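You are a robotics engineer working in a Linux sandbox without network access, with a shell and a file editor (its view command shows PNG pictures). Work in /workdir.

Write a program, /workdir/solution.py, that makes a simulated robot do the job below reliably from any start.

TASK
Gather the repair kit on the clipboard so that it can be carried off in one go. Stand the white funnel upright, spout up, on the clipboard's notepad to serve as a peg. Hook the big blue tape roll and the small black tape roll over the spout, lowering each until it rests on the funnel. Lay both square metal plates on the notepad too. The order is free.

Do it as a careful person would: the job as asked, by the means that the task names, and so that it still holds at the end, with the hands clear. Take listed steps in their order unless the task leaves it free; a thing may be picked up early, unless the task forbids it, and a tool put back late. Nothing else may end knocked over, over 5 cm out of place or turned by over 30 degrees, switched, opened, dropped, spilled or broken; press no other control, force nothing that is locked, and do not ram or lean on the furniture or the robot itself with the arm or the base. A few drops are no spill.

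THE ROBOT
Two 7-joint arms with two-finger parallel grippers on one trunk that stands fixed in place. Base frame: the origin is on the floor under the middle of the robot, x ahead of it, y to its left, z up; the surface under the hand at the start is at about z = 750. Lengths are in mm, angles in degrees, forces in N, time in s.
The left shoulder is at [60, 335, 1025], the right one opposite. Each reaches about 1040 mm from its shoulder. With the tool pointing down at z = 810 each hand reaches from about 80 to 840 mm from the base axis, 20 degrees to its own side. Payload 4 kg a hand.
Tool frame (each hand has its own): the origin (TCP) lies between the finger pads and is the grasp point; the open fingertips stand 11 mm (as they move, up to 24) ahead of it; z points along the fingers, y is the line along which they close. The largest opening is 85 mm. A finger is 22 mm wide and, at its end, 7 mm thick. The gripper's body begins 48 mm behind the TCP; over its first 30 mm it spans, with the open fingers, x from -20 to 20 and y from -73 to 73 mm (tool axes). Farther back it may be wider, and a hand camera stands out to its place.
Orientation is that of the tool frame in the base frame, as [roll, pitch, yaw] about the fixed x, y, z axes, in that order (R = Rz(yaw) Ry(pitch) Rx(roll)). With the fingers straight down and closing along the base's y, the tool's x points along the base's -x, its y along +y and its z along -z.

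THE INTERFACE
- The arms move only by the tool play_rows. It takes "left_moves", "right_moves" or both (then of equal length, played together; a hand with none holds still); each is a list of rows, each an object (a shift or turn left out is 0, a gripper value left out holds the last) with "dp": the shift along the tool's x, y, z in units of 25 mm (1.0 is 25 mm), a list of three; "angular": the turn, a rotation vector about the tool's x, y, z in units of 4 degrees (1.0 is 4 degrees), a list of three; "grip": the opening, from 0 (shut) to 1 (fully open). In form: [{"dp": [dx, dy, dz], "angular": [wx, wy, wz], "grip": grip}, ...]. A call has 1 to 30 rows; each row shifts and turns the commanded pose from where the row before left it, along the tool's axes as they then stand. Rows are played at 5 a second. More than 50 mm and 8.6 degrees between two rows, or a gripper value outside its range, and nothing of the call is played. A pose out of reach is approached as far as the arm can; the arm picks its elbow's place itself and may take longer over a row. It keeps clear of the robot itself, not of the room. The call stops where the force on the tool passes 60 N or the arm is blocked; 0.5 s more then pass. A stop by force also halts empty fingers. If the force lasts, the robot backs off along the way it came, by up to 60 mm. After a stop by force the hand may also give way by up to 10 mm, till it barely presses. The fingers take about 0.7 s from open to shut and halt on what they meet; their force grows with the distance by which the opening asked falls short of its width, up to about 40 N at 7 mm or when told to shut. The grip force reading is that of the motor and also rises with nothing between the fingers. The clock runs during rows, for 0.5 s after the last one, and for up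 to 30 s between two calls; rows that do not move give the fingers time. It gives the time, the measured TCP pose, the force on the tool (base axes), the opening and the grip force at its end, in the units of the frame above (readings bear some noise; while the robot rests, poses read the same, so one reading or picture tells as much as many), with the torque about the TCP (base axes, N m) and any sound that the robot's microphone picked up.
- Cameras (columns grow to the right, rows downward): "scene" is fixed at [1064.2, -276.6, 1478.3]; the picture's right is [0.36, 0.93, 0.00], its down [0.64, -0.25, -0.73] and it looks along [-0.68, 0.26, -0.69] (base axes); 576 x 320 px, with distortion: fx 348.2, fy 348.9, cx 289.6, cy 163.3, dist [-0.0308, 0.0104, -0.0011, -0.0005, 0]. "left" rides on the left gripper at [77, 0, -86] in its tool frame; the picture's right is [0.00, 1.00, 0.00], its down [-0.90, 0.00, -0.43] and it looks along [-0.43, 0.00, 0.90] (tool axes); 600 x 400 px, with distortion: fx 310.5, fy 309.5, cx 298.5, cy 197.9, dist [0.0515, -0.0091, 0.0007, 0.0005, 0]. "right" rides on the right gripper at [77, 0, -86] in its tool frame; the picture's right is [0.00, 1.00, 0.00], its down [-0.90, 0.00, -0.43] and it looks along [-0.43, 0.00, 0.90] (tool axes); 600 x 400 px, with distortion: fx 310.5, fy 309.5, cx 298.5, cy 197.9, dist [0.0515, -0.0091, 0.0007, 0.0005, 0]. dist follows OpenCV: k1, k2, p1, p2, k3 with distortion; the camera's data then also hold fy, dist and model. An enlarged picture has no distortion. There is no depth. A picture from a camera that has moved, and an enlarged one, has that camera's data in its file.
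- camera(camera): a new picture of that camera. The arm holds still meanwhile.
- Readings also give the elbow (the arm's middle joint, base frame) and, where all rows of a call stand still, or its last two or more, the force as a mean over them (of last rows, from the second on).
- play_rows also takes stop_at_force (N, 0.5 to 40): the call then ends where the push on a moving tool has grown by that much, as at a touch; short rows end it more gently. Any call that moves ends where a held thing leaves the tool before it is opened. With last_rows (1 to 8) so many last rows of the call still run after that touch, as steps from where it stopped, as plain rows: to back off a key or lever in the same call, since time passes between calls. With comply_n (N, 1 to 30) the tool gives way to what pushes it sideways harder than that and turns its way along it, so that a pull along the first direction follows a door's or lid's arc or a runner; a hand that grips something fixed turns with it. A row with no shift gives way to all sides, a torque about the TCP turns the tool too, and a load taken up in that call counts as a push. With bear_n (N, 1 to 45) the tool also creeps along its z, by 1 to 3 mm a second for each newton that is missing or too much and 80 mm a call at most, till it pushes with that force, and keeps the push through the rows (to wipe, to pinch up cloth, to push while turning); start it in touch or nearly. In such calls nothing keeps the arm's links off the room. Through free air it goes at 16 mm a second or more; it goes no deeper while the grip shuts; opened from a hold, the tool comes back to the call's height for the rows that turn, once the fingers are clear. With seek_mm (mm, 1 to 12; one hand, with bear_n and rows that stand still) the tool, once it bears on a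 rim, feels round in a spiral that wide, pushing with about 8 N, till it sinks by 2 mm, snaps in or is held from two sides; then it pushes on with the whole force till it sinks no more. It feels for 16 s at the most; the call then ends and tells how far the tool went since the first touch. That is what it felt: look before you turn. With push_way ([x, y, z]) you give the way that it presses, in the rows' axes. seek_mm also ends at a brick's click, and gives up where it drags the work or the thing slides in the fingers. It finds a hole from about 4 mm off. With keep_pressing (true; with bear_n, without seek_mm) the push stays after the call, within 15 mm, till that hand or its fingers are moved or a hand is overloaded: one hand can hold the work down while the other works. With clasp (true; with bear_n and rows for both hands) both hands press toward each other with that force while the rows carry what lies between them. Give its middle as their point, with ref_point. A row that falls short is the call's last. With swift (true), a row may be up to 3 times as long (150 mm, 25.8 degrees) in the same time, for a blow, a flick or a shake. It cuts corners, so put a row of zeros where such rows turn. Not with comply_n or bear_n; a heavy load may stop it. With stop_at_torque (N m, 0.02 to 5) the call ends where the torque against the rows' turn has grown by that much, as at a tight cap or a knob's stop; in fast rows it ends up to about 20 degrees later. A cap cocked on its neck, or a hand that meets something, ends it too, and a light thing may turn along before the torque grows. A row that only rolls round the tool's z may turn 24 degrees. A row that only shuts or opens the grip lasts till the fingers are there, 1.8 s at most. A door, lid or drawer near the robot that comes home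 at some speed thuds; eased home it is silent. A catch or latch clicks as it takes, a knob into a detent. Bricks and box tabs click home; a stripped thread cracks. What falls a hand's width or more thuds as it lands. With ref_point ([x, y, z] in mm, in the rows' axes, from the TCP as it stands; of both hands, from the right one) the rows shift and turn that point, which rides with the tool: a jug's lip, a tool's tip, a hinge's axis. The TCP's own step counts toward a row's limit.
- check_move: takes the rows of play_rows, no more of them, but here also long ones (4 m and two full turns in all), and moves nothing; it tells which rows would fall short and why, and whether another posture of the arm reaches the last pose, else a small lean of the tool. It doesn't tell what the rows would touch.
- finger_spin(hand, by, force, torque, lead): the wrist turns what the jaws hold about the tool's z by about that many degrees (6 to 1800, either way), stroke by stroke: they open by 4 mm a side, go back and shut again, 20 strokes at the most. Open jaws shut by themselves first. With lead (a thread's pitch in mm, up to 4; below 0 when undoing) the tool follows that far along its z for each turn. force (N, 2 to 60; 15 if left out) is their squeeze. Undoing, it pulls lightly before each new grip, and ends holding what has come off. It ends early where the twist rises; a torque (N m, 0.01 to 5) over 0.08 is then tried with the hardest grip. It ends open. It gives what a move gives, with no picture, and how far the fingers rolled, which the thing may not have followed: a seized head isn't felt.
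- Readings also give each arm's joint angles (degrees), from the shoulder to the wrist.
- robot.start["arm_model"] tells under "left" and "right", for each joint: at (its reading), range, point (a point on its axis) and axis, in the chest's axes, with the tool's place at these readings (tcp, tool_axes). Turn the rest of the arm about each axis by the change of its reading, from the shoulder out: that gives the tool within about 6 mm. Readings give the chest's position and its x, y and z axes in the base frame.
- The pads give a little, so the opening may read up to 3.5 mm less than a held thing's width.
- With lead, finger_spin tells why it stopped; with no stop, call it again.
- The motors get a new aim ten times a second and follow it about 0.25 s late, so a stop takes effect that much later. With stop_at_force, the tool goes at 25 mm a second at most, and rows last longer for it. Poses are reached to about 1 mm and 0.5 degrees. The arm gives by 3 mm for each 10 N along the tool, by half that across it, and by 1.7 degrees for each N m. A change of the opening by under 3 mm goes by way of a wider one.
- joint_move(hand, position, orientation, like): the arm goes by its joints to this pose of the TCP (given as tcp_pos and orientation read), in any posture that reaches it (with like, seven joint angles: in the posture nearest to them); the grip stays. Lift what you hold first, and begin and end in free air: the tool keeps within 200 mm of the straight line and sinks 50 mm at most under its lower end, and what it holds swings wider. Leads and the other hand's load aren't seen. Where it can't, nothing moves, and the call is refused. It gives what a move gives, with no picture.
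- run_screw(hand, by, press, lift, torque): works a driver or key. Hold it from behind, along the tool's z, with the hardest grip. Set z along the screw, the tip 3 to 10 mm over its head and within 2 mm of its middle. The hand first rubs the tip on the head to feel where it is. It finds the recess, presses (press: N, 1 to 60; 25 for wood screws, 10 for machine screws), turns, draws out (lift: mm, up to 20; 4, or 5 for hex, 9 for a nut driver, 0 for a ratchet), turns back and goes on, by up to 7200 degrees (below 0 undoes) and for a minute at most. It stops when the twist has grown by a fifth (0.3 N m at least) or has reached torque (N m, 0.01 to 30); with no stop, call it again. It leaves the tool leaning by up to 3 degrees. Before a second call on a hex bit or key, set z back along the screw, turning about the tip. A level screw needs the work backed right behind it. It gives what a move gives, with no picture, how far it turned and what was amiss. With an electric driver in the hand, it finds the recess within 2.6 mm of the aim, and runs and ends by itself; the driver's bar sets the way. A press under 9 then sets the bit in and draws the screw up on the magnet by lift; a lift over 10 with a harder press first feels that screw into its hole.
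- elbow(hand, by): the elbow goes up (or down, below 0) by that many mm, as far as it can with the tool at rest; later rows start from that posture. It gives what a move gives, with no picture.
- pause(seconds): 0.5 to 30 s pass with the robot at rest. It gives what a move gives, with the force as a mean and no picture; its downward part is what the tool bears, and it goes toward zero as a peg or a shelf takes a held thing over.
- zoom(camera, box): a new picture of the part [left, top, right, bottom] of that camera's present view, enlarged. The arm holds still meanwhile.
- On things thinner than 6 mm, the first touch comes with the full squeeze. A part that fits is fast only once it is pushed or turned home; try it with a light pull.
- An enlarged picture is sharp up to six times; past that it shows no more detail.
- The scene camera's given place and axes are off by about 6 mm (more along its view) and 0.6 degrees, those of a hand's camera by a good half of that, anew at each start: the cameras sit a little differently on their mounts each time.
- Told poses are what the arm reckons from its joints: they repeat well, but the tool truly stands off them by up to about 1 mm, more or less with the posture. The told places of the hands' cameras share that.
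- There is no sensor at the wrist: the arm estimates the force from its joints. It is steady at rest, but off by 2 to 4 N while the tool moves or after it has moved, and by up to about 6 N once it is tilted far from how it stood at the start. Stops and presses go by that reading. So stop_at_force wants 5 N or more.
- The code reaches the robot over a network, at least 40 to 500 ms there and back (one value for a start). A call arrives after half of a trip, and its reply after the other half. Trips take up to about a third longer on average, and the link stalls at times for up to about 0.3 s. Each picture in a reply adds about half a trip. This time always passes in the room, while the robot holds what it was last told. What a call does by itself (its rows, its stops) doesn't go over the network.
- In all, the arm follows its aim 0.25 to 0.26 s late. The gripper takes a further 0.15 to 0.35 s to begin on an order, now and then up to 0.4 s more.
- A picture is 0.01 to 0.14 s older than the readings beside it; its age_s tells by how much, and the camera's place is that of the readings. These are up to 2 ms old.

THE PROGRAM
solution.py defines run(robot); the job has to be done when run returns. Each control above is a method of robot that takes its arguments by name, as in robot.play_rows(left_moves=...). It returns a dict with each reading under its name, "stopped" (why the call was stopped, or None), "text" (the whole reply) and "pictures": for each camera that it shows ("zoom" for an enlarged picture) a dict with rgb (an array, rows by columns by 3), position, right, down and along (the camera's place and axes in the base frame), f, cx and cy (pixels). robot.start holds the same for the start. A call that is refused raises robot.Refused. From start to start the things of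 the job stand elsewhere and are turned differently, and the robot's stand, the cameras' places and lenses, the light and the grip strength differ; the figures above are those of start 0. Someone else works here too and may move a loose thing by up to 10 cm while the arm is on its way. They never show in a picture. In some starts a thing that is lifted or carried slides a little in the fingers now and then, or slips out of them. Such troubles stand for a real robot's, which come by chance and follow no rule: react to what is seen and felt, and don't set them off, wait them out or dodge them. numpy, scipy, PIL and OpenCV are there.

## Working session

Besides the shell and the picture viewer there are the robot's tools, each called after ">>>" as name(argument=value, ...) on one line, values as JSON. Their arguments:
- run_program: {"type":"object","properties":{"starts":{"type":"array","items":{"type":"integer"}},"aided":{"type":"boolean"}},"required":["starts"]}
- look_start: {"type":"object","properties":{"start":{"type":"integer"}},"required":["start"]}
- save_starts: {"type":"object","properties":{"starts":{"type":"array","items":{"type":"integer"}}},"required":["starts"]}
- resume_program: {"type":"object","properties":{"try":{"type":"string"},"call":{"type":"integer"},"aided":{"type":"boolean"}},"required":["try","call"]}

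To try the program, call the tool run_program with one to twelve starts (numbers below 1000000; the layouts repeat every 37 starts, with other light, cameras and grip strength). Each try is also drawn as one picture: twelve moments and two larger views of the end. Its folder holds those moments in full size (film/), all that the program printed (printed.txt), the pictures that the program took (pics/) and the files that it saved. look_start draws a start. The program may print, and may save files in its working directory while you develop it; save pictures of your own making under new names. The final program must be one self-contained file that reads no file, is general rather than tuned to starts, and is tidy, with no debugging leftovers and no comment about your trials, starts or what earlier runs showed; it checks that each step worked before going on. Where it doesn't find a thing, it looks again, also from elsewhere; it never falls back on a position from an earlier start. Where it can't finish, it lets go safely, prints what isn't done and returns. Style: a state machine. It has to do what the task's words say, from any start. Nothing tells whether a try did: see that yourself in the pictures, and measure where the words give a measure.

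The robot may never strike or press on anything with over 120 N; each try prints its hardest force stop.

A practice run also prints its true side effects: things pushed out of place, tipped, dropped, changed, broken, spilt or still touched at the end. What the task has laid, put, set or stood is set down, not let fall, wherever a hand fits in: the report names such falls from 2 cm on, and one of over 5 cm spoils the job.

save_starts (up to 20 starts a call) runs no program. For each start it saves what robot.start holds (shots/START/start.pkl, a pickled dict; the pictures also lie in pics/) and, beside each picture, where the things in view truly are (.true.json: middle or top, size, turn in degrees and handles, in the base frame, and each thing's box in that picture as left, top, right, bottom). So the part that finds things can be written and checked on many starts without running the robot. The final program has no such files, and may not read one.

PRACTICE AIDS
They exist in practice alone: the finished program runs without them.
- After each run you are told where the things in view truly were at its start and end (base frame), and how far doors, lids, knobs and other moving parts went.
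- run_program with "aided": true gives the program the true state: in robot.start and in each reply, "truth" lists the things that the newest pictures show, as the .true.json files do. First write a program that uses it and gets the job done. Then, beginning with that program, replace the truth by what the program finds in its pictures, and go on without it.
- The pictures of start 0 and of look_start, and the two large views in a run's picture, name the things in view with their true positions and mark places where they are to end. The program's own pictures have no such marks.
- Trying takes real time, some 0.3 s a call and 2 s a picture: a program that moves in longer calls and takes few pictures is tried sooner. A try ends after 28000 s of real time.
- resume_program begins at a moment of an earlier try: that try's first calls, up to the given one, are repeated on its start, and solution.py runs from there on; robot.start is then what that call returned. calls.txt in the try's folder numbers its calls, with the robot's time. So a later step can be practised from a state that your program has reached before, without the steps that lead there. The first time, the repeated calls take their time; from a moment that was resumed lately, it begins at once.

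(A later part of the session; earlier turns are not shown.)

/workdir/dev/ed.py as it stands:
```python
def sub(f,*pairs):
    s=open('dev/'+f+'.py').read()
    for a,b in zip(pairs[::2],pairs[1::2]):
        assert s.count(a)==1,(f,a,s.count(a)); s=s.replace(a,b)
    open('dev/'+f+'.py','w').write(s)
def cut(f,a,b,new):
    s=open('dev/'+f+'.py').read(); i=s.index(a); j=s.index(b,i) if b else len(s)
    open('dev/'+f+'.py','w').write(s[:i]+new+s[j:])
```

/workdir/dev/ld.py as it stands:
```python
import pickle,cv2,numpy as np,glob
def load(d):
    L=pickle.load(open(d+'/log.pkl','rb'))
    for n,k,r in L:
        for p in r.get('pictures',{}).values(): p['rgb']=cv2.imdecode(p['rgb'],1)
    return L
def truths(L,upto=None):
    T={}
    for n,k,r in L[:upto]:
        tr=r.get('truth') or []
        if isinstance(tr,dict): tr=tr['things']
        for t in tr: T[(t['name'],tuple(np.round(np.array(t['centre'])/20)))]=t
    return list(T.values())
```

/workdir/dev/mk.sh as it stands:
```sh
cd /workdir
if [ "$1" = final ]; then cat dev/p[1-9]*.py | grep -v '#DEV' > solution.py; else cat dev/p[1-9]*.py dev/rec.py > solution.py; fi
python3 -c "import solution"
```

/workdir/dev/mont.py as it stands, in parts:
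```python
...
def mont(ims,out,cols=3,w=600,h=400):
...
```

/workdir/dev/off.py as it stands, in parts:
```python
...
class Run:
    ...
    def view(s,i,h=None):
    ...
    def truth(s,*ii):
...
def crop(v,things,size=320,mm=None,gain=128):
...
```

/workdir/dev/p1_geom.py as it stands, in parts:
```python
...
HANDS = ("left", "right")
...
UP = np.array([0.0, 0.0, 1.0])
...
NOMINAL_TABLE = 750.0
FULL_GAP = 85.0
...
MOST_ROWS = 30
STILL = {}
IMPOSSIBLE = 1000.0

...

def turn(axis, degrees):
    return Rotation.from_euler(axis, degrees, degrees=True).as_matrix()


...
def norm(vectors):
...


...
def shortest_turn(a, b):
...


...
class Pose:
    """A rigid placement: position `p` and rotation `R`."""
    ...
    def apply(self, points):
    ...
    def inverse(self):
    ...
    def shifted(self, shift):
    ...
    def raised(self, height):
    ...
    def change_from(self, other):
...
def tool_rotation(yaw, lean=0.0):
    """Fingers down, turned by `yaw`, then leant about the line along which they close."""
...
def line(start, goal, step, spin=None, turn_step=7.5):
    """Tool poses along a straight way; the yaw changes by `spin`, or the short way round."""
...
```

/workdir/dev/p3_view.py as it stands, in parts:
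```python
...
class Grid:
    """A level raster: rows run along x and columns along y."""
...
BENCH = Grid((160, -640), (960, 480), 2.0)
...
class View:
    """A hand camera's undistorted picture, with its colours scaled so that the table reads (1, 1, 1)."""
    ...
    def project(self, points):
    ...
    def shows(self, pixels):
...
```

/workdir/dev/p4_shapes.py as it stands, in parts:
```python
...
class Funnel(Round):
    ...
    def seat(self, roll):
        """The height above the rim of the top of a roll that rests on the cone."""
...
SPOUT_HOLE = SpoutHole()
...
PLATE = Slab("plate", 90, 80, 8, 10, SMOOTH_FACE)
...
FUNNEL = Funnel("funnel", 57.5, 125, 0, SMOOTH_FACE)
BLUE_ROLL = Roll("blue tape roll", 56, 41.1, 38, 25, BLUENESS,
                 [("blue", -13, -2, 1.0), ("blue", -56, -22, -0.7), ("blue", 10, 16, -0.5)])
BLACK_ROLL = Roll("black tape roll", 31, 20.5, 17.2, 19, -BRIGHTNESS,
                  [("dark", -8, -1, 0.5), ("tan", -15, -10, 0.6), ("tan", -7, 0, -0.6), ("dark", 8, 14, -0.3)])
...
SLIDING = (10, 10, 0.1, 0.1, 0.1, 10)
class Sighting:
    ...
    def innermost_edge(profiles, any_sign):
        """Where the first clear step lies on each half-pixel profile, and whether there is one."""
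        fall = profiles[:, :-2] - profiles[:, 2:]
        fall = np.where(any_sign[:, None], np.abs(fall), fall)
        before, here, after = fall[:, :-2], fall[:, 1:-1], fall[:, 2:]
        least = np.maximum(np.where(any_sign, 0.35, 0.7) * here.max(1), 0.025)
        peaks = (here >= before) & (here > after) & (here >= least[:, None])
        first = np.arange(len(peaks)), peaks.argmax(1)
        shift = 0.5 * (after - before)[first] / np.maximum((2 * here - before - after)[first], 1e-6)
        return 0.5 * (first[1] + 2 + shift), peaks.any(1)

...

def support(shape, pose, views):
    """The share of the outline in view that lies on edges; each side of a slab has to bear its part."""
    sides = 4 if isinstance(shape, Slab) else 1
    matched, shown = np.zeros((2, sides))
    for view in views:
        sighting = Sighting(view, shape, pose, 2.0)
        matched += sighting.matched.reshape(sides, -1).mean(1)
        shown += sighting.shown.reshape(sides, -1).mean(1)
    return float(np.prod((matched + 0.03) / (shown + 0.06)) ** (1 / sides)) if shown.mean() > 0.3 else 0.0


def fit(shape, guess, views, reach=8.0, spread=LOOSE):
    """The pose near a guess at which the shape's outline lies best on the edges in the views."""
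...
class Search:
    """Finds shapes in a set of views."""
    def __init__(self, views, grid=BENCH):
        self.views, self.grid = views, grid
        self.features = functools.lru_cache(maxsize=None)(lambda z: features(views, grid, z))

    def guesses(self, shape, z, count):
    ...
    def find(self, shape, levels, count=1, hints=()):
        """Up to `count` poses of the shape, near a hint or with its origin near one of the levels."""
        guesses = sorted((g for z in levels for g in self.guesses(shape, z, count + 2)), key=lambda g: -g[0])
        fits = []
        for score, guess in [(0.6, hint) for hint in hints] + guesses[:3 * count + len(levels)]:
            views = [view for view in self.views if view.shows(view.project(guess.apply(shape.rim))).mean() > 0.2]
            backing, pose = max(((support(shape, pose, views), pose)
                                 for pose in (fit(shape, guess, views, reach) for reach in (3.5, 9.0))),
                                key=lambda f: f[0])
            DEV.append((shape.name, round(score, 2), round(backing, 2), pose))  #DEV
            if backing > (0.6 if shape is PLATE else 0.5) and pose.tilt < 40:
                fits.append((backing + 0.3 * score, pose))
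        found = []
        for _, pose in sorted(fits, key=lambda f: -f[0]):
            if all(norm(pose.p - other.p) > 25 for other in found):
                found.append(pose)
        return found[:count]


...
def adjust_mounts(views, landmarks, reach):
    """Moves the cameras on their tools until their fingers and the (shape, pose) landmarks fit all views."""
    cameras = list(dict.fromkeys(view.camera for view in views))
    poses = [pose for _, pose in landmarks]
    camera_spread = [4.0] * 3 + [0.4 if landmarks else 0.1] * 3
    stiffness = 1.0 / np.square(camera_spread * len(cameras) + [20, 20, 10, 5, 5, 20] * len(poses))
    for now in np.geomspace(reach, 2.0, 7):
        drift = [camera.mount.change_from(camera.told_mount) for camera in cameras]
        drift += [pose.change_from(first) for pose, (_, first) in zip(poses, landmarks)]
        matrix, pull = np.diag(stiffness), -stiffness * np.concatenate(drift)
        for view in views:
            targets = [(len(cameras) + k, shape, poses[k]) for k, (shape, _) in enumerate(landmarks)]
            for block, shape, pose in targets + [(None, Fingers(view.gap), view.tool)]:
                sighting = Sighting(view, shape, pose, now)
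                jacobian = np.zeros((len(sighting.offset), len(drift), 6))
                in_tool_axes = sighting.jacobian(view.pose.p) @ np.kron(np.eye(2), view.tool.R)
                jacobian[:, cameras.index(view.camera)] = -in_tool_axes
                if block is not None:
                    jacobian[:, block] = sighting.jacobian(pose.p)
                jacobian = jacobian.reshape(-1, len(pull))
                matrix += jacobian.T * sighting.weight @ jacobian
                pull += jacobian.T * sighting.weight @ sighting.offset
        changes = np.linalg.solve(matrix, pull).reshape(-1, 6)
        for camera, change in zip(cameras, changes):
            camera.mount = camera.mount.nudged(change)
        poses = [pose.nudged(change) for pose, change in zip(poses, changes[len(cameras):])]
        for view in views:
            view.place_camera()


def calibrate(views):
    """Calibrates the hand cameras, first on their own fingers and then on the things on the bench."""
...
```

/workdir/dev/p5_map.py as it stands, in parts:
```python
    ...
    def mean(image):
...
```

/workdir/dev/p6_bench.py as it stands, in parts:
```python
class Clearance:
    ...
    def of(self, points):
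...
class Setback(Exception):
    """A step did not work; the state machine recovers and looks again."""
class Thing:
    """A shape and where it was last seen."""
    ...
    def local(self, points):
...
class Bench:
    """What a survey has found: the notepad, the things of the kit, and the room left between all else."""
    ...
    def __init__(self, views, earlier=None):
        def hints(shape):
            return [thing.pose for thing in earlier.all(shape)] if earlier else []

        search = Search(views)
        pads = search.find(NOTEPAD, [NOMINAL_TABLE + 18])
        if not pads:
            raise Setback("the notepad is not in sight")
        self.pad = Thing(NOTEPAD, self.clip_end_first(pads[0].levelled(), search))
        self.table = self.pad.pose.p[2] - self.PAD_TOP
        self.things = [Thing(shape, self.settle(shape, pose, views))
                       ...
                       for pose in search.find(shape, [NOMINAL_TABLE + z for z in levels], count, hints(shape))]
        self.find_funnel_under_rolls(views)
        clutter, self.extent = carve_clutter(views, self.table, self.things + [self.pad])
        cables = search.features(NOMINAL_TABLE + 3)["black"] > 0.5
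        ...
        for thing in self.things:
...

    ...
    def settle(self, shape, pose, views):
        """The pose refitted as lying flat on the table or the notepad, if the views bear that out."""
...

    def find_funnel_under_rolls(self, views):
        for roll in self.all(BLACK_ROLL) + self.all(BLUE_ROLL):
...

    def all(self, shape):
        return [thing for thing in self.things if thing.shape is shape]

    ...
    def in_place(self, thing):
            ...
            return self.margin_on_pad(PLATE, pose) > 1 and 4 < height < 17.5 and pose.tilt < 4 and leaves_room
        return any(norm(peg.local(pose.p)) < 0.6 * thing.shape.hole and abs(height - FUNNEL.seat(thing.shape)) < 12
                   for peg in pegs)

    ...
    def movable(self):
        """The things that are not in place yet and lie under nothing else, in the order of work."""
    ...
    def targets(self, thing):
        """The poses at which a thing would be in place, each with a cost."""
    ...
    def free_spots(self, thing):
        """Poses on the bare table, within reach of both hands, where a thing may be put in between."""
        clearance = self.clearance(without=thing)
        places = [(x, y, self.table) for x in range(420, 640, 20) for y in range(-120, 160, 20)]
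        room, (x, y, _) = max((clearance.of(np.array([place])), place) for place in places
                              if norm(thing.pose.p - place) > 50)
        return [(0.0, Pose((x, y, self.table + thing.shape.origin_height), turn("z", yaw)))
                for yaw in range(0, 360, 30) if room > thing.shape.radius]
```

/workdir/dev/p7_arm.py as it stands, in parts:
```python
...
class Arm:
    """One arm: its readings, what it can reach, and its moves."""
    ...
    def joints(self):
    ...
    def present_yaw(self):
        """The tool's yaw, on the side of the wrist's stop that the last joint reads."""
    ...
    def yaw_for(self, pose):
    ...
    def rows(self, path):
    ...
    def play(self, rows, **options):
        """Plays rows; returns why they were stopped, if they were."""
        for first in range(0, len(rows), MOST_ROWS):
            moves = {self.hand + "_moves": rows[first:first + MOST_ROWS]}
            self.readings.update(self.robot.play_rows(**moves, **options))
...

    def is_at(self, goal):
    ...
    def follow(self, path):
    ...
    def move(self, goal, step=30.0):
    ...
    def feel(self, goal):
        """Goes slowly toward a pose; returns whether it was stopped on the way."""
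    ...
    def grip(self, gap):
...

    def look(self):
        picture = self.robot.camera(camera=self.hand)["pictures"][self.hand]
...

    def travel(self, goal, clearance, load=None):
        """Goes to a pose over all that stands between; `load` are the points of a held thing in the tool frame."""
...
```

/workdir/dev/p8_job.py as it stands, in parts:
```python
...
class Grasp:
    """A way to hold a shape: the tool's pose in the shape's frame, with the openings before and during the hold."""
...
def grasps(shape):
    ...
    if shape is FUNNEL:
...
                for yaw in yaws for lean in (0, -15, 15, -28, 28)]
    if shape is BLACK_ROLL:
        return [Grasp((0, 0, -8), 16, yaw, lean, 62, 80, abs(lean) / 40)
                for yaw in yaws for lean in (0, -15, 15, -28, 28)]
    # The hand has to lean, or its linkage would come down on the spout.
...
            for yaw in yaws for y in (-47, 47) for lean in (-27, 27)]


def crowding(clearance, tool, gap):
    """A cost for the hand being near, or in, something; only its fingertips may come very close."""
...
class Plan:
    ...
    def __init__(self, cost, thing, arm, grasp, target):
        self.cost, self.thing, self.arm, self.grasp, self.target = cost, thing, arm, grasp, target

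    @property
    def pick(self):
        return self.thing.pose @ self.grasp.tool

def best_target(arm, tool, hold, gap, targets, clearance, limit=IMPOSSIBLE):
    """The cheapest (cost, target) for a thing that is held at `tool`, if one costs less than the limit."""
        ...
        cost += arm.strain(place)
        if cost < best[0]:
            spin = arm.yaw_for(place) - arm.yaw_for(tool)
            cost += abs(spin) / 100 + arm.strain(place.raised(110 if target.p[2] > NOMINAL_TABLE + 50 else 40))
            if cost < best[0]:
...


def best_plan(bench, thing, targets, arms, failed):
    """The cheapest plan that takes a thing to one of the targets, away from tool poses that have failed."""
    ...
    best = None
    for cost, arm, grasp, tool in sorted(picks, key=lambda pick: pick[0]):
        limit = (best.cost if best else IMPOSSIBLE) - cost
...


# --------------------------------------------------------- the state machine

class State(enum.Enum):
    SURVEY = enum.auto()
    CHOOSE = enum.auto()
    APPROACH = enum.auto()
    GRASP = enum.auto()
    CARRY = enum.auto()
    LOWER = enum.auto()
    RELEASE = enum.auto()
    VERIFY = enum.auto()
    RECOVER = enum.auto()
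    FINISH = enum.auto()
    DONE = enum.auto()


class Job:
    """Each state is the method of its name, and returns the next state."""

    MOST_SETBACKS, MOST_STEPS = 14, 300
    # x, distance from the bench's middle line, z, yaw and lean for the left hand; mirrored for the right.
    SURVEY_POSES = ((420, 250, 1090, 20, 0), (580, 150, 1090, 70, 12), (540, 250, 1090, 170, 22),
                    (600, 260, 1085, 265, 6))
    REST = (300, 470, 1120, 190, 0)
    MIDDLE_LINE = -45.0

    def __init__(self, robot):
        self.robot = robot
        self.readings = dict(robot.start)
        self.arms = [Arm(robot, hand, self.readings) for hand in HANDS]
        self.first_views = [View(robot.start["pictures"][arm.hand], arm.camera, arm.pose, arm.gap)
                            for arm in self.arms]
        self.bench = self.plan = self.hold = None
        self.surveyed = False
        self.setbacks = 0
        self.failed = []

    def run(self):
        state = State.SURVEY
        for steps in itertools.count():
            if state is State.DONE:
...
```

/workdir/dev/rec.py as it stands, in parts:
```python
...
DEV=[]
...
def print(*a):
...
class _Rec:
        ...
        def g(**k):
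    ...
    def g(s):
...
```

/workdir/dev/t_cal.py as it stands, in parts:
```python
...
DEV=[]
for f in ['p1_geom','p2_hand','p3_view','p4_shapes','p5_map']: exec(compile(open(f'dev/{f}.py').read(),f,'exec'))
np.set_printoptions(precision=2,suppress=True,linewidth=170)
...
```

```bash
cd /workdir; cat > /tmp/e.py <<'EOF'
import sys; sys.path.insert(0,'dev')
from ed import *
sub('p6_bench','''        self.find_funnel_under_rolls(views)
''','''        if not self.all(FUNNEL):
            self.find_funnel_by_spout(views, hints(FUNNEL))
''')
cut('p6_bench','    def find_funnel_under_rolls','    def all(self','''    def find_funnel_by_spout(self, views, hints):
        """Finds a funnel whose rim is hidden by the rolls."""
        for guess in hints + [Pose(roll.pose.p - UP * FUNNEL.seat(roll.shape))
                              for roll in self.all(BLACK_ROLL) + self.all(BLUE_ROLL)
                              if roll.pose.p[2] > self.table + 48]:
            pose = fit(SPOUT_HOLE, guess, views, reach=5.0, spread=(10, 10, 10, 0.1, 0.1, 1))
            if support(SPOUT_HOLE, pose, views) > 0.6:
                self.things.append(Thing(FUNNEL, pose))
                return

''')
sub('p6_bench','''        return any(norm(peg.local(pose.p)) < 0.6 * thing.shape.hole and abs(height - FUNNEL.seat(thing.shape)) < 12
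                   for peg in pegs)''','''        return any(norm(peg.local(pose.p)) < thing.shape.hole - 4 and abs(height - FUNNEL.seat(thing.shape)) < 15
                   for peg in pegs)''',
'''        places = [(x, y, self.table) for x in range(420, 640, 20) for y in range(-120, 160, 20)]
        room, (x, y, _) = max((clearance.of(np.array([place])), place) for place in places
                              if norm(thing.pose.p - place) > 50)
''','''        room, x, y = max((clearance.of(np.array([(x, y, self.table)])), x, y)
                         for x in range(420, 660, 20) for y in range(-120, 160, 20))
''')
sub('p7_arm','''    def look(self):''','''    def unwind(self):
        """Brings the shoulder back to its usual posture if it has swung round."""
        if abs(self.joints[0]) > 100 or abs(self.joints[2]) > 120:
            self.readings.update(self.robot.joint_move(
                hand=self.hand, position=self.readings[self.hand + "_tcp_pos"],
                orientation=self.readings[self.hand + "_orientation"], like=[-30, 15, 0, 85, 0, 85, 0]))

    def look(self):''')
sub('p8_job','''        return [Grasp((0, 0, 102), 40, yaw, lean, 18, 45, abs(lean) / 40)
                for yaw in yaws for lean in (0, -15, 15, -28, 28)]''','''        return [Grasp((0, 0, 102), 40, yaw, lean, 18, 45, lean / 40) for yaw in yaws for lean in (0, 15, 28)]''',
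'''        return [Grasp((0, 0, -8), 16, yaw, lean, 62, 80, abs(lean) / 40)
                for yaw in yaws for lean in (0, -15, 15, -28, 28)]''','''        return [Grasp((0, 0, -8), 16, yaw, lean, 62, 80, abs(lean - 12) / 40) for yaw in yaws for lean in (0, 12, 28)]''',
'''        return [Grasp(turn("z", yaw) @ (0, y, -9), 18, yaw, lean, 20, 40, 0.3 * (lean < 0))
            for yaw in yaws for y in (-47, 47) for lean in (-27, 27)]'''[4:],'''    return [Grasp(turn("z", yaw) @ (0, y, -9), 18, yaw, 27, 20, 40, 0.0) for yaw in yaws for y in (-47, 47)]''')
cut('p8_job','# --------------------------------------------------------- the state machine',None,'''# --------------------------------------------------------- the state machine

class State(enum.Enum):
    SURVEY = enum.auto()
    CHOOSE = enum.auto()
    APPROACH = enum.auto()
    GRASP = enum.auto()
    CARRY = enum.auto()
    AIM = enum.auto()
    LOWER = enum.auto()
    RELEASE = enum.auto()
    VERIFY = enum.auto()
    RECOVER = enum.auto()
    FINISH = enum.auto()
    DONE = enum.auto()


class Job:
    """Each state is the method of its name, and returns the next state."""

    MOST_SETBACKS, MOST_STEPS = 12, 400
    # x, distance from the bench's middle line, z, yaw and lean for the left hand; mirrored for the right.
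    SURVEY_STATIONS = ((450, 250, 1090, 20, 0), (580, 150, 1090, 70, 12), (560, 250, 1090, 170, 20),
                       (600, 260, 1085, 265, 6))
    REST_STATION = (420, 590, 1110, 195, 0)
    MIDDLE_LINE = -45.0

    def __init__(self, robot):
        self.robot = robot
        self.readings = dict(robot.start)
        self.arms = [Arm(robot, hand, self.readings) for hand in HANDS]
        self.first_views = [View(robot.start["pictures"][arm.hand], arm.camera, arm.pose, arm.gap)
                            for arm in self.arms]
        self.bench = self.plan = None
        self.hold = None  # The tool's pose in the frame of the held thing.
        self.surveyed = False
        self.setbacks = self.detours = 0
        self.failed = []

    def run(self):
        state = State.SURVEY
        for steps in itertools.count():
            if state is State.DONE:
                return
            if self.hold is None and (self.setbacks > self.MOST_SETBACKS or steps > self.MOST_STEPS):
                state = State.FINISH
            try:
                state = getattr(self, state.name.lower())()
            except (Setback, self.robot.Refused) as trouble:
                print(f"{state.name.lower()}: {trouble}")
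                self.setbacks += 1
                state = State.DONE if state is State.FINISH else State.RECOVER

    # Helpers

    def go_aloft(self, arm, station):
        """Takes an empty hand to a station high above the bench."""
        x, y, z, yaw, lean = station
        goal = Pose((x, self.MIDDLE_LINE + arm.side * y, z), tool_rotation(arm.side * yaw, lean))
        if arm.is_at(goal):
            return
        if self.bench:
            arm.travel(goal, self.bench.clearance())
        else:
            arm.follow(line(arm.pose, goal, 45, arm.yaw_for(goal) - arm.present_yaw()))

    def innermost_first(self):
        return sorted(self.arms, key=lambda arm: arm.side * arm.pose.p[1])

    def holding(self):
        return self.hold is not None and -7 < self.plan.arm.gap - self.plan.grasp.width < 4

    def track(self, thing, view):
        """Updates a thing's pose from a close view; returns how far it has moved."""
        shape, views = thing.shape, [view]
        pose = fit(shape, thing.pose, views, reach=5.0, spread=SLIDING)
        DEV.append(("track " + shape.name, 0, support(shape, pose, views), pose))  #DEV
        if support(shape, pose, views) < 0.6:
            around = Grid(thing.pose.p[:2] - 220, thing.pose.p[:2] + 220, BENCH.cell)
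            twins = [other for other in self.bench.all(shape) if other is not thing]
            found = Search(views, around).find(shape, [thing.pose.p[2]], 1 + len(twins), [pose])
            found = [pose for pose in found if all(norm(pose.p - twin.pose.p) > 20 for twin in twins)]
            if not found:
                raise Setback(f"the {shape.name} is not where it was expected")
            pose = self.bench.settle(shape, found[0], views)
            if isinstance(shape, Round):
                pose = Pose(pose.p, shortest_turn(thing.pose.axis, pose.axis) @ thing.pose.R)
        moved = norm(pose.change_from(thing.pose))
        thing.pose = pose
        return moved

    def inspect_load(self):
        """Checks that the thing is still held and measures how it sits in the fingers."""
        arm, shape = self.plan.arm, self.plan.thing.shape
        if not self.holding():
            raise Setback(f"the {shape.name} has left the fingers")
        views = [arm.look()]
        pose = fit(shape, arm.pose @ self.hold.inverse(), views, reach=6.0, spread=(5, 5, 5, 4, 4, 4))
        DEV.append(("held " + shape.name, 0, support(shape, pose, views), pose))  #DEV
        if support(shape, pose, views) > 0.55:
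            self.hold = pose.inverse() @ arm.pose

    def redirect(self, targets):
        """Gives the held thing the best of some other targets; returns whether one is in reach."""
        plan = self.plan
        _, target = best_target(plan.arm, plan.arm.pose, self.hold, plan.grasp.width, targets,
                                self.bench.clearance(without=plan.thing))
        plan.target = target or plan.target
        return target is not None

    # States

    def survey(self):
        """Looks at the whole bench from several places, a little different after every setback."""
        views = self.first_views
        angle = 2.4 * self.setbacks
        change = np.array([15 * np.cos(angle) - 15, 25 * np.sin(angle), 0, 10 * np.sin(angle), 0])
        for station in self.SURVEY_STATIONS:
            for arm in self.innermost_first():
                self.go_aloft(arm, station + change)
                if arm.gap < FULL_GAP - 2:
                    arm.grip(FULL_GAP)
            views = views + [arm.look() for arm in self.arms]
        if self.first_views:
            calibrate(views)
            self.first_views = []
        self.bench = Bench(views, self.bench)
        self.surveyed = True
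        return State.CHOOSE

    def choose(self):
        """Plans the next transfer: into place if that can be done, else to a free spot on the table."""
        bench = self.bench
        if not bench.undone():
            return State.FINISH if self.surveyed else State.SURVEY
        plans = []
        for thing in bench.movable():
            self.plan = best_plan(bench, thing, bench.targets(thing), self.arms, self.failed)
            if self.plan and self.plan.cost < AWKWARD:
                return State.APPROACH
            plans += [(self.plan.cost, self.plan)] if self.plan else []
        if not self.surveyed:
            return State.SURVEY
        for thing in bench.movable():
            if bench.targets(thing) or bench.in_the_way(thing):
                detour = best_plan(bench, thing, bench.free_spots(thing), self.arms, self.failed)
                plans += [(detour.cost + AWKWARD * (1 + self.detours), detour)] if detour else []
        if not plans:
            raise Setback("no way to get: " + ", ".join(bench.undone()))
        self.detours += 1
        _, self.plan = min(plans, key=lambda entry: entry[0])
        return State.APPROACH

    def approach(self):
        """Brings the open hand just above the thing, looking twice on the way."""
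        plan, arm = self.plan, self.plan.arm
        self.surveyed = False
        for other in self.arms:
            if other is not arm or other.wound_up():
                self.go_aloft(other, self.REST_STATION)
                other.unwind()
        arm.travel((plan.pick @ Pose((0, 0, -50))).raised(plan.grasp.depth + 35), self.bench.clearance())
        if self.track(plan.thing, arm.look()) > 10:
            return State.SURVEY
        arm.move(plan.pick.shifted(plan.thing.pose.axis * (plan.grasp.depth + 22)))
        if self.track(plan.thing, arm.look()) > 10:
            return State.SURVEY
        return State.GRASP

    def grasp(self):
        """Feels down around the thing, shuts the fingers and lifts it off."""
        plan, arm, thing = self.plan, self.plan.arm, self.plan.thing
        up = thing.pose.axis
        if abs(arm.gap - plan.grasp.opening) > 3:
            arm.grip(plan.grasp.opening)
        above = plan.pick.shifted(up * (plan.grasp.depth + 8))
        arm.move(above)
        if thing.shape is PLATE:
            # The fingertips find the table, then leave room to grow as they shut.
            arm.feel(plan.pick.shifted(-8 * up))
            arm.move(arm.pose.shifted(3 * up))
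        else:
            arm.feel(plan.pick)
        if (arm.pose.p - plan.pick.p) @ up < 0.5 * plan.grasp.depth:
            arm.grip(0)
            self.hold = thing.pose.inverse() @ arm.pose
            if self.holding():
                arm.move(arm.pose.raised(16), step=8)
                return State.CARRY
            self.hold = None
            arm.grip(plan.grasp.opening)
        self.failed.append(plan.pick)
        arm.move(above)
        raise Setback(f"the fingers did not get round the {thing.shape.name}")

    def carry(self):
        """Takes the thing to just above its target; a roll goes above the spout."""
        plan, shape = self.plan, self.plan.thing.shape
        self.inspect_load()
        clearance = self.bench.clearance(without=plan.thing)
        underside = np.vstack([shape.rim * k for k in (1.0, 0.7, 0.4, 0.1)]) - UP * shape.origin_height
        plan.hover = next(rise for rise in itertools.count(15, 4)
                          if clearance.of(plan.target.raised(rise - 12).apply(underside)) > 0)
        plan.arm.travel(plan.target.raised(plan.hover) @ self.hold, clearance, self.hold.inverse().apply(underside))
        self.inspect_load()
        return State.AIM if over_spout(plan.target) else State.LOWER

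    def aim(self):
        """Finds the spout by looking through the held roll's hole."""
        plan, arm = self.plan, self.plan.arm
        funnel, = self.bench.all(FUNNEL)
        roll = plan.target.raised(plan.hover)
        eye, hole = (roll @ self.hold @ arm.camera.mount).p, roll.p - UP * plan.thing.shape.height / 2
        below = hole[2] - funnel.pose.p[2] - FUNNEL.height
        arm.move((roll @ self.hold).shifted((eye - hole) * [1, 1, 0] * below / (eye[2] - hole[2])))
        views = [arm.look()]
        pose = fit(SPOUT_HOLE, funnel.pose, views, reach=4.0, spread=SLIDING)
        DEV.append(("spout", 0, support(SPOUT_HOLE, pose, views), pose))  #DEV
        if support(SPOUT_HOLE, pose, views) < 0.5:
            raise Setback("the spout is not under the roll")
        funnel.pose = pose
        plan.target = plan.target.shifted((pose.p - plan.target.p) * [1, 1, 0])
        return State.LOWER

    def lower(self):
        """Lines the thing up with its target and lowers it until it rests."""
        plan, arm, shape = self.plan, self.plan.arm, self.plan.thing.shape
        place = plan.target @ self.hold
        arm.move(place.raised(plan.hover))
        rests = arm.feel(place.raised(-25))
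        short = arm.pose.p[2] - place.p[2]
        print("   lower", rests, round(short, 1))  #DEV
        if not self.holding():
            raise Setback(f"the {shape.name} has left the fingers")
        if not plan.put_aside and (short > 22 or not rests):
            arm.move(place.raised(plan.hover), step=10)
            raise Setback(f"the {shape.name} did not come to rest in its place")
        return State.RELEASE

    def release(self):
        """Opens the fingers a little and draws the hand straight up."""
        plan, arm, thing = self.plan, self.plan.arm, self.plan.thing
        thing.pose = plan.target
        self.hold = None
        arm.grip(plan.grasp.width + (6 if thing.shape is BLUE_ROLL else 14))
        arm.move(arm.pose.raised(plan.grasp.depth + 15), step=8)
        return State.VERIFY

    def verify(self):
        """Looks at where the thing has come to rest."""
        plan, arm = self.plan, self.plan.arm
        arm.move(arm.pose.raised(plan.hover))
        if arm.gap < FULL_GAP - 2:
            arm.grip(FULL_GAP)
        return State.SURVEY if self.track(plan.thing, arm.look()) > 10 else State.CHOOSE

    def recover(self):
        """Puts down whatever is still held, takes the hand up and looks at the bench again."""
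        plan = self.plan
        if self.holding() and not plan.put_aside:
            plan.put_aside = True
            self.failed.append(plan.pick)
            if self.redirect(self.bench.free_spots(plan.thing)):
                return State.CARRY
        if self.hold is not None:
            arm, self.hold = plan.arm, None
            if arm.gap > 4:
                arm.feel(arm.pose.raised(self.bench.table + 8 - arm.pose.p[2]))
                arm.grip(arm.gap + 12)
            arm.move(arm.pose.raised(max(self.bench.table + 180 - arm.pose.p[2], 30)))
        return State.SURVEY

    def finish(self):
        """Reports, and takes the hands away."""
        undone = self.bench.undone() if self.bench else ["anything, as the notepad was not found"]
        print("Not done: " + "; ".join(undone) if undone else "The repair kit is gathered on the clipboard.")
        for arm in self.innermost_first():
            self.go_aloft(arm, self.REST_STATION)
        return State.DONE


def run(robot):
    Job(robot).run()
''')
sub('p8_job','''        self.cost, self.thing, self.arm, self.grasp, self.target = cost, thing, arm, grasp, target
''','''        self.cost, self.thing, self.arm, self.grasp, self.target = cost, thing, arm, grasp, target
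        self.hover = 0.0
        self.put_aside = False
''','''def best_target(''','''def over_spout(target):
    return target.p[2] > NOMINAL_TABLE + 50


def best_target(''','110 if target.p[2] > NOMINAL_TABLE + 50 else 40','110 if over_spout(target) else 40',
'''            if cost < best[0]:
                cost += crowding(clearance, place.raised(10 if target.p[2] > NOMINAL_TABLE + 50 else 0), gap)''','''            if cost < best[0] and not over_spout(target):
                cost += crowding(clearance, place, gap)''')
sub('p7_arm','''    def unwind(self):''','''    def wound_up(self):
        return abs(self.joints[0]) > 100 or abs(self.joints[2]) > 120

    def unwind(self):''','''        if abs(self.joints[0]) > 100 or abs(self.joints[2]) > 120:''','''        if self.wound_up():''')
sub('p1_geom','IMPOSSIBLE = 1000.0','AWKWARD, IMPOSSIBLE = 8.0, 1000.0')
EOF
python3 /tmp/e.py; sh dev/mk.sh; export OMP_NUM_THREADS=1;  python3 dev/t5.py runs/005_start9; python3 dev/t6.py $(for d in runs/005*; do echo $d:1; done)
```

```text
8.15582799911499 ['plate on the notepad', 'plate on the notepad', 'funnel upright on the notepad', 'blue tape roll over the spout', 'black tape roll over the spout']
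plate [370.3 209.4 764.4] right cost 0.3 [0.  0.  7.2] yaw 162 [-10.5   0.7   0. ] -> [ 431.7 -164.4  775.3] yaw -177 0.1 s
plate [332.1 141.5 759.3] left cost 1.8 [8.  0.  7.2] yaw 179 [0. 0. 0.] -> [ 331.9 -170.5  775.3] yaw -177 0.1 s
/005_start14 1 8s |not 0.99 (0.62) |pla 0.99 0.98 (0.59) |fun 0.76 |blu 0.99 |bla 0.91 (0.63)
/005_start28 1 8s |not 0.99 (0.64) |pla 0.97 0.78 |fun 0.75 |blu 0.83 |bla 0.92 (0.67)
/005_start31 1 8s |not 0.99 (0.63) |pla 0.96 0.97 |fun 0.83 |blu 0.99 |bla 0.94 (0.51)
/005_start36 1 8s |not 0.99 (0.60) |pla 0.99 0.94 |fun 0.77 |blu 1.00 |bla 0.95 (0.45)
s/005_start8 1 8s |not 0.99 (0.50) |pla 0.99 0.96 |fun 0.89 (0.42) |blu 1.00 |bla 0.98 (0.48)
s/005_start9 1 8s |not 0.98 (0.54) |pla 0.98 0.77 |fun 0.94[338, 267, 14, 0, 4, 0] (0.94) |blu 0.97 |bla 0.95 (0.45)Traceback (most recent call last):
  File "/workdir/dev/t5.py", line 14, in <module>
    print(p.thing.shape.name,th.pose.p,p.arm.hand,'cost %.1f'%p.cost,p.grasp.tool.p,'yaw %.0f'%S.split(p.pick)[0],S.split(p.pick)[1],'->',p.target.p,'yaw %.0f'%S.split(p.target@p.grasp.tool)[0],'%.1f s'%(time.time()-t))
          ^^^^^^^
AttributeError: 'NoneType' object has no attribute 'thing'
```

```bash
cd /workdir; cat > /tmp/a.py <<'EOF'
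import sys; sys.path.insert(0,'dev')
from off import *
ims=[]
for d in ['005_start9','005_start28']:
  R=Run(d); V=R.first; S.DEV.clear(); B=Bench(V); T=R.truth(*[v.idx for v in V])
  for n,sc,b,p in S.DEV:
    if n=='funnel' or (n[:3]=='bla' and b>.5): print(n,sc,b,p.p,round(p.tilt), support(SPOUT_HOLE,p,V) if n=='funnel' else '')
  p=B.all(FUNNEL)[0].pose
  ims+=[crop(v,[(FUNNEL,p)],300,mm=130) for v in V if v.shows(v.project(p.apply(FUNNEL.rim))).mean()>.2][:4]
mont(ims,'/tmp/m.png',4,300,300)
EOF
python3 /tmp/a.py
```

```text
black tape roll 0.99 0.95 [543.52  65.36 769.92] 0 
black tape roll 0.44 0.95 [543.37  65.47 770.49] 2 
funnel 0.57 0.85 [ 619.2  -119.23  751.67] 0 0.5769704433497537
funnel 0.4 0.94 [957.77 146.91 764.3 ] 3 0.0
funnel 0.28 0.5 [ 617.99 -116.65  759.21] 1 0.39224137931034486
black tape roll 0.98 0.92 [714.26 -46.54 769.  ] 0 
black tape roll 0.51 0.67 [ 806.8  -279.24  854.69] 6 
funnel 0.56 0.81 [ 770.59 -156.13  752.32] 3 0.08726415094339622
funnel 0.35 0.81 [ 769.24 -156.54  754.9 ] 4 0.5589622641509434
```

View /tmp/m.png

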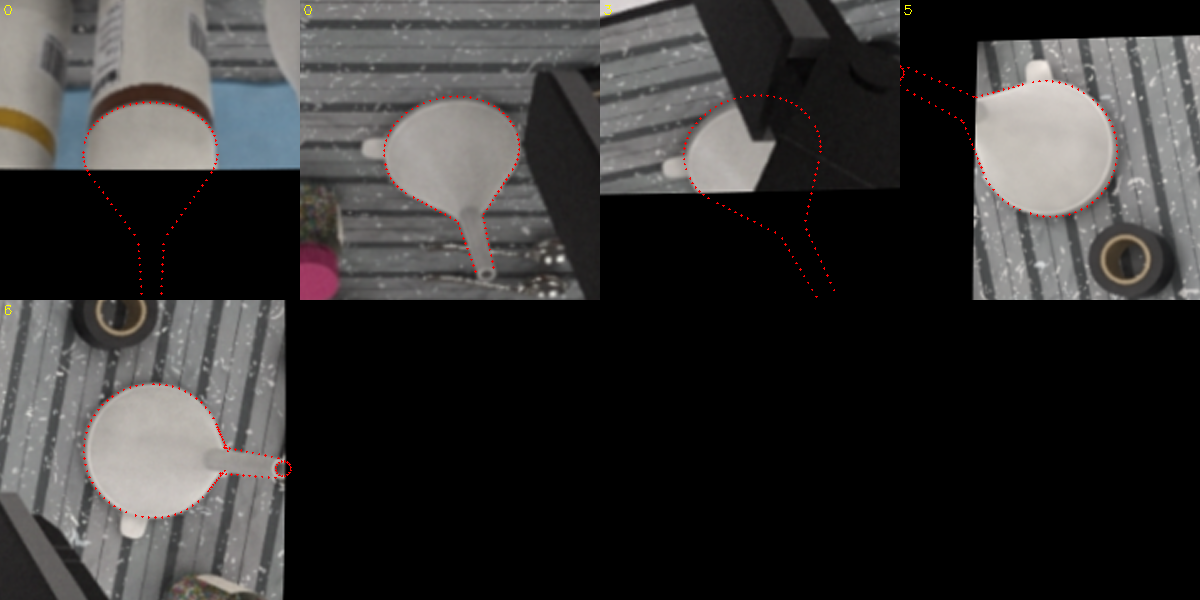

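```bash
cd /workdir; cat > /tmp/e.py <<'EOF'
import sys; sys.path.insert(0,'dev')
from ed import *
sub('p4_shapes','''def support(shape, pose, views):
    """The share of the outline in view that lies on edges; each side of a slab has to bear its part."""''','''def support(shape, pose, views, enough=0.45):
    """The share of the outline in view that lies on edges, less if fewer than `enough` outlines are in view.

    Each side of a slab has to bear its part.
    """''','''** (1 / sides)) if shown.mean() > 0.3 else 0.0''','''** (1 / sides) * min(shown.mean() / enough, 1))''',
'''            backing, pose = max(((support(shape, pose, views), pose)
                                 for pose in (fit(shape, guess, views, reach) for reach in (3.5, 9.0))),
                                key=lambda f: f[0])
''','''            poses = [fit(shape, guess, views, reach) for reach in (3.5, 9.0)]
            backing, pose = max(((support(shape, pose, views, self.enough), pose) for pose in poses), key=first)
''','''        self.views, self.grid = views, grid
''','''        self.views, self.grid = views, grid
        self.enough = min(0.6 * len(views), 1.6)
''',''', key=lambda g: -g[0])''',''', key=first)[::-1]''','''sorted(fits, key=lambda f: -f[0])''','''sorted(fits, key=first, reverse=True)''',
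'''        first = np.arange(len(peaks)), peaks.argmax(1)
        shift = 0.5 * (after - before)[first] / np.maximum((2 * here - before - after)[first], 1e-6)
        return 0.5 * (first[1] + 2 + shift), peaks.any(1)''','''        peak = np.arange(len(peaks)), peaks.argmax(1)
        shift = 0.5 * (after - before)[peak] / np.maximum((2 * here - before - after)[peak], 1e-6)
        return 0.5 * (peak[1] + 2 + shift), peaks.any(1)''','''pose.change_from(first) for pose, (_, first) in''','''pose.change_from(guess) for pose, (_, guess) in''')
sub('p1_geom','''def turn(axis''','''def first(items):
    return items[0]


def turn(axis''')
sub('p7_arm','''        for first in range(0, len(rows), MOST_ROWS):
            moves = {self.hand + "_moves": rows[first:first + MOST_ROWS]}''','''        for done in range(0, len(rows), MOST_ROWS):
            moves = {self.hand + "_moves": rows[done:done + MOST_ROWS]}''')
sub('p8_job','key=lambda pick: pick[0]','key=first','key=lambda entry: entry[0]','key=first')
EOF
python3 /tmp/e.py; sh dev/mk.sh; export OMP_NUM_THREADS=1;  python3 dev/t5.py runs/005_start9
```

```text
8.29204249382019 ['plate on the notepad', 'plate on the notepad', 'funnel upright on the notepad', 'blue tape roll over the spout', 'black tape roll over the spout']
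plate [370.3 209.4 764.4] right cost 0.3 [0.  0.  7.2] yaw 162 [-10.5   0.7   0. ] -> [ 431.7 -164.4  775.3] yaw -177 0.1 s
plate [332.1 141.5 759.3] left cost 1.8 [8.  0.  7.2] yaw 179 [0. 0. 0.] -> [ 331.9 -170.5  775.3] yaw -177 0.1 s
funnel [ 619.3 -119.2  751.3] right cost 0.1 [  0.   0. 106.] yaw -40 [ 0. -0.  0.] -> [ 389.6 -296.2  767.3] yaw -47 0.2 s
blue tape roll [342.9  25.7 776.3] left cost 0.2 [ 45.1 -15.9   8.3] yaw 60 [ 0. 27.  0.] -> [ 389.6 -296.2  824.8] yaw 80 0.1 s
black tape roll [543.5  65.4 770.3] right cost 0.0 [ 0.5 -2.6  4.5] yaw -80 [-0. 12.  0.] -> [ 389.6 -296.2  848.2] yaw -80 0.1 s
[]
```

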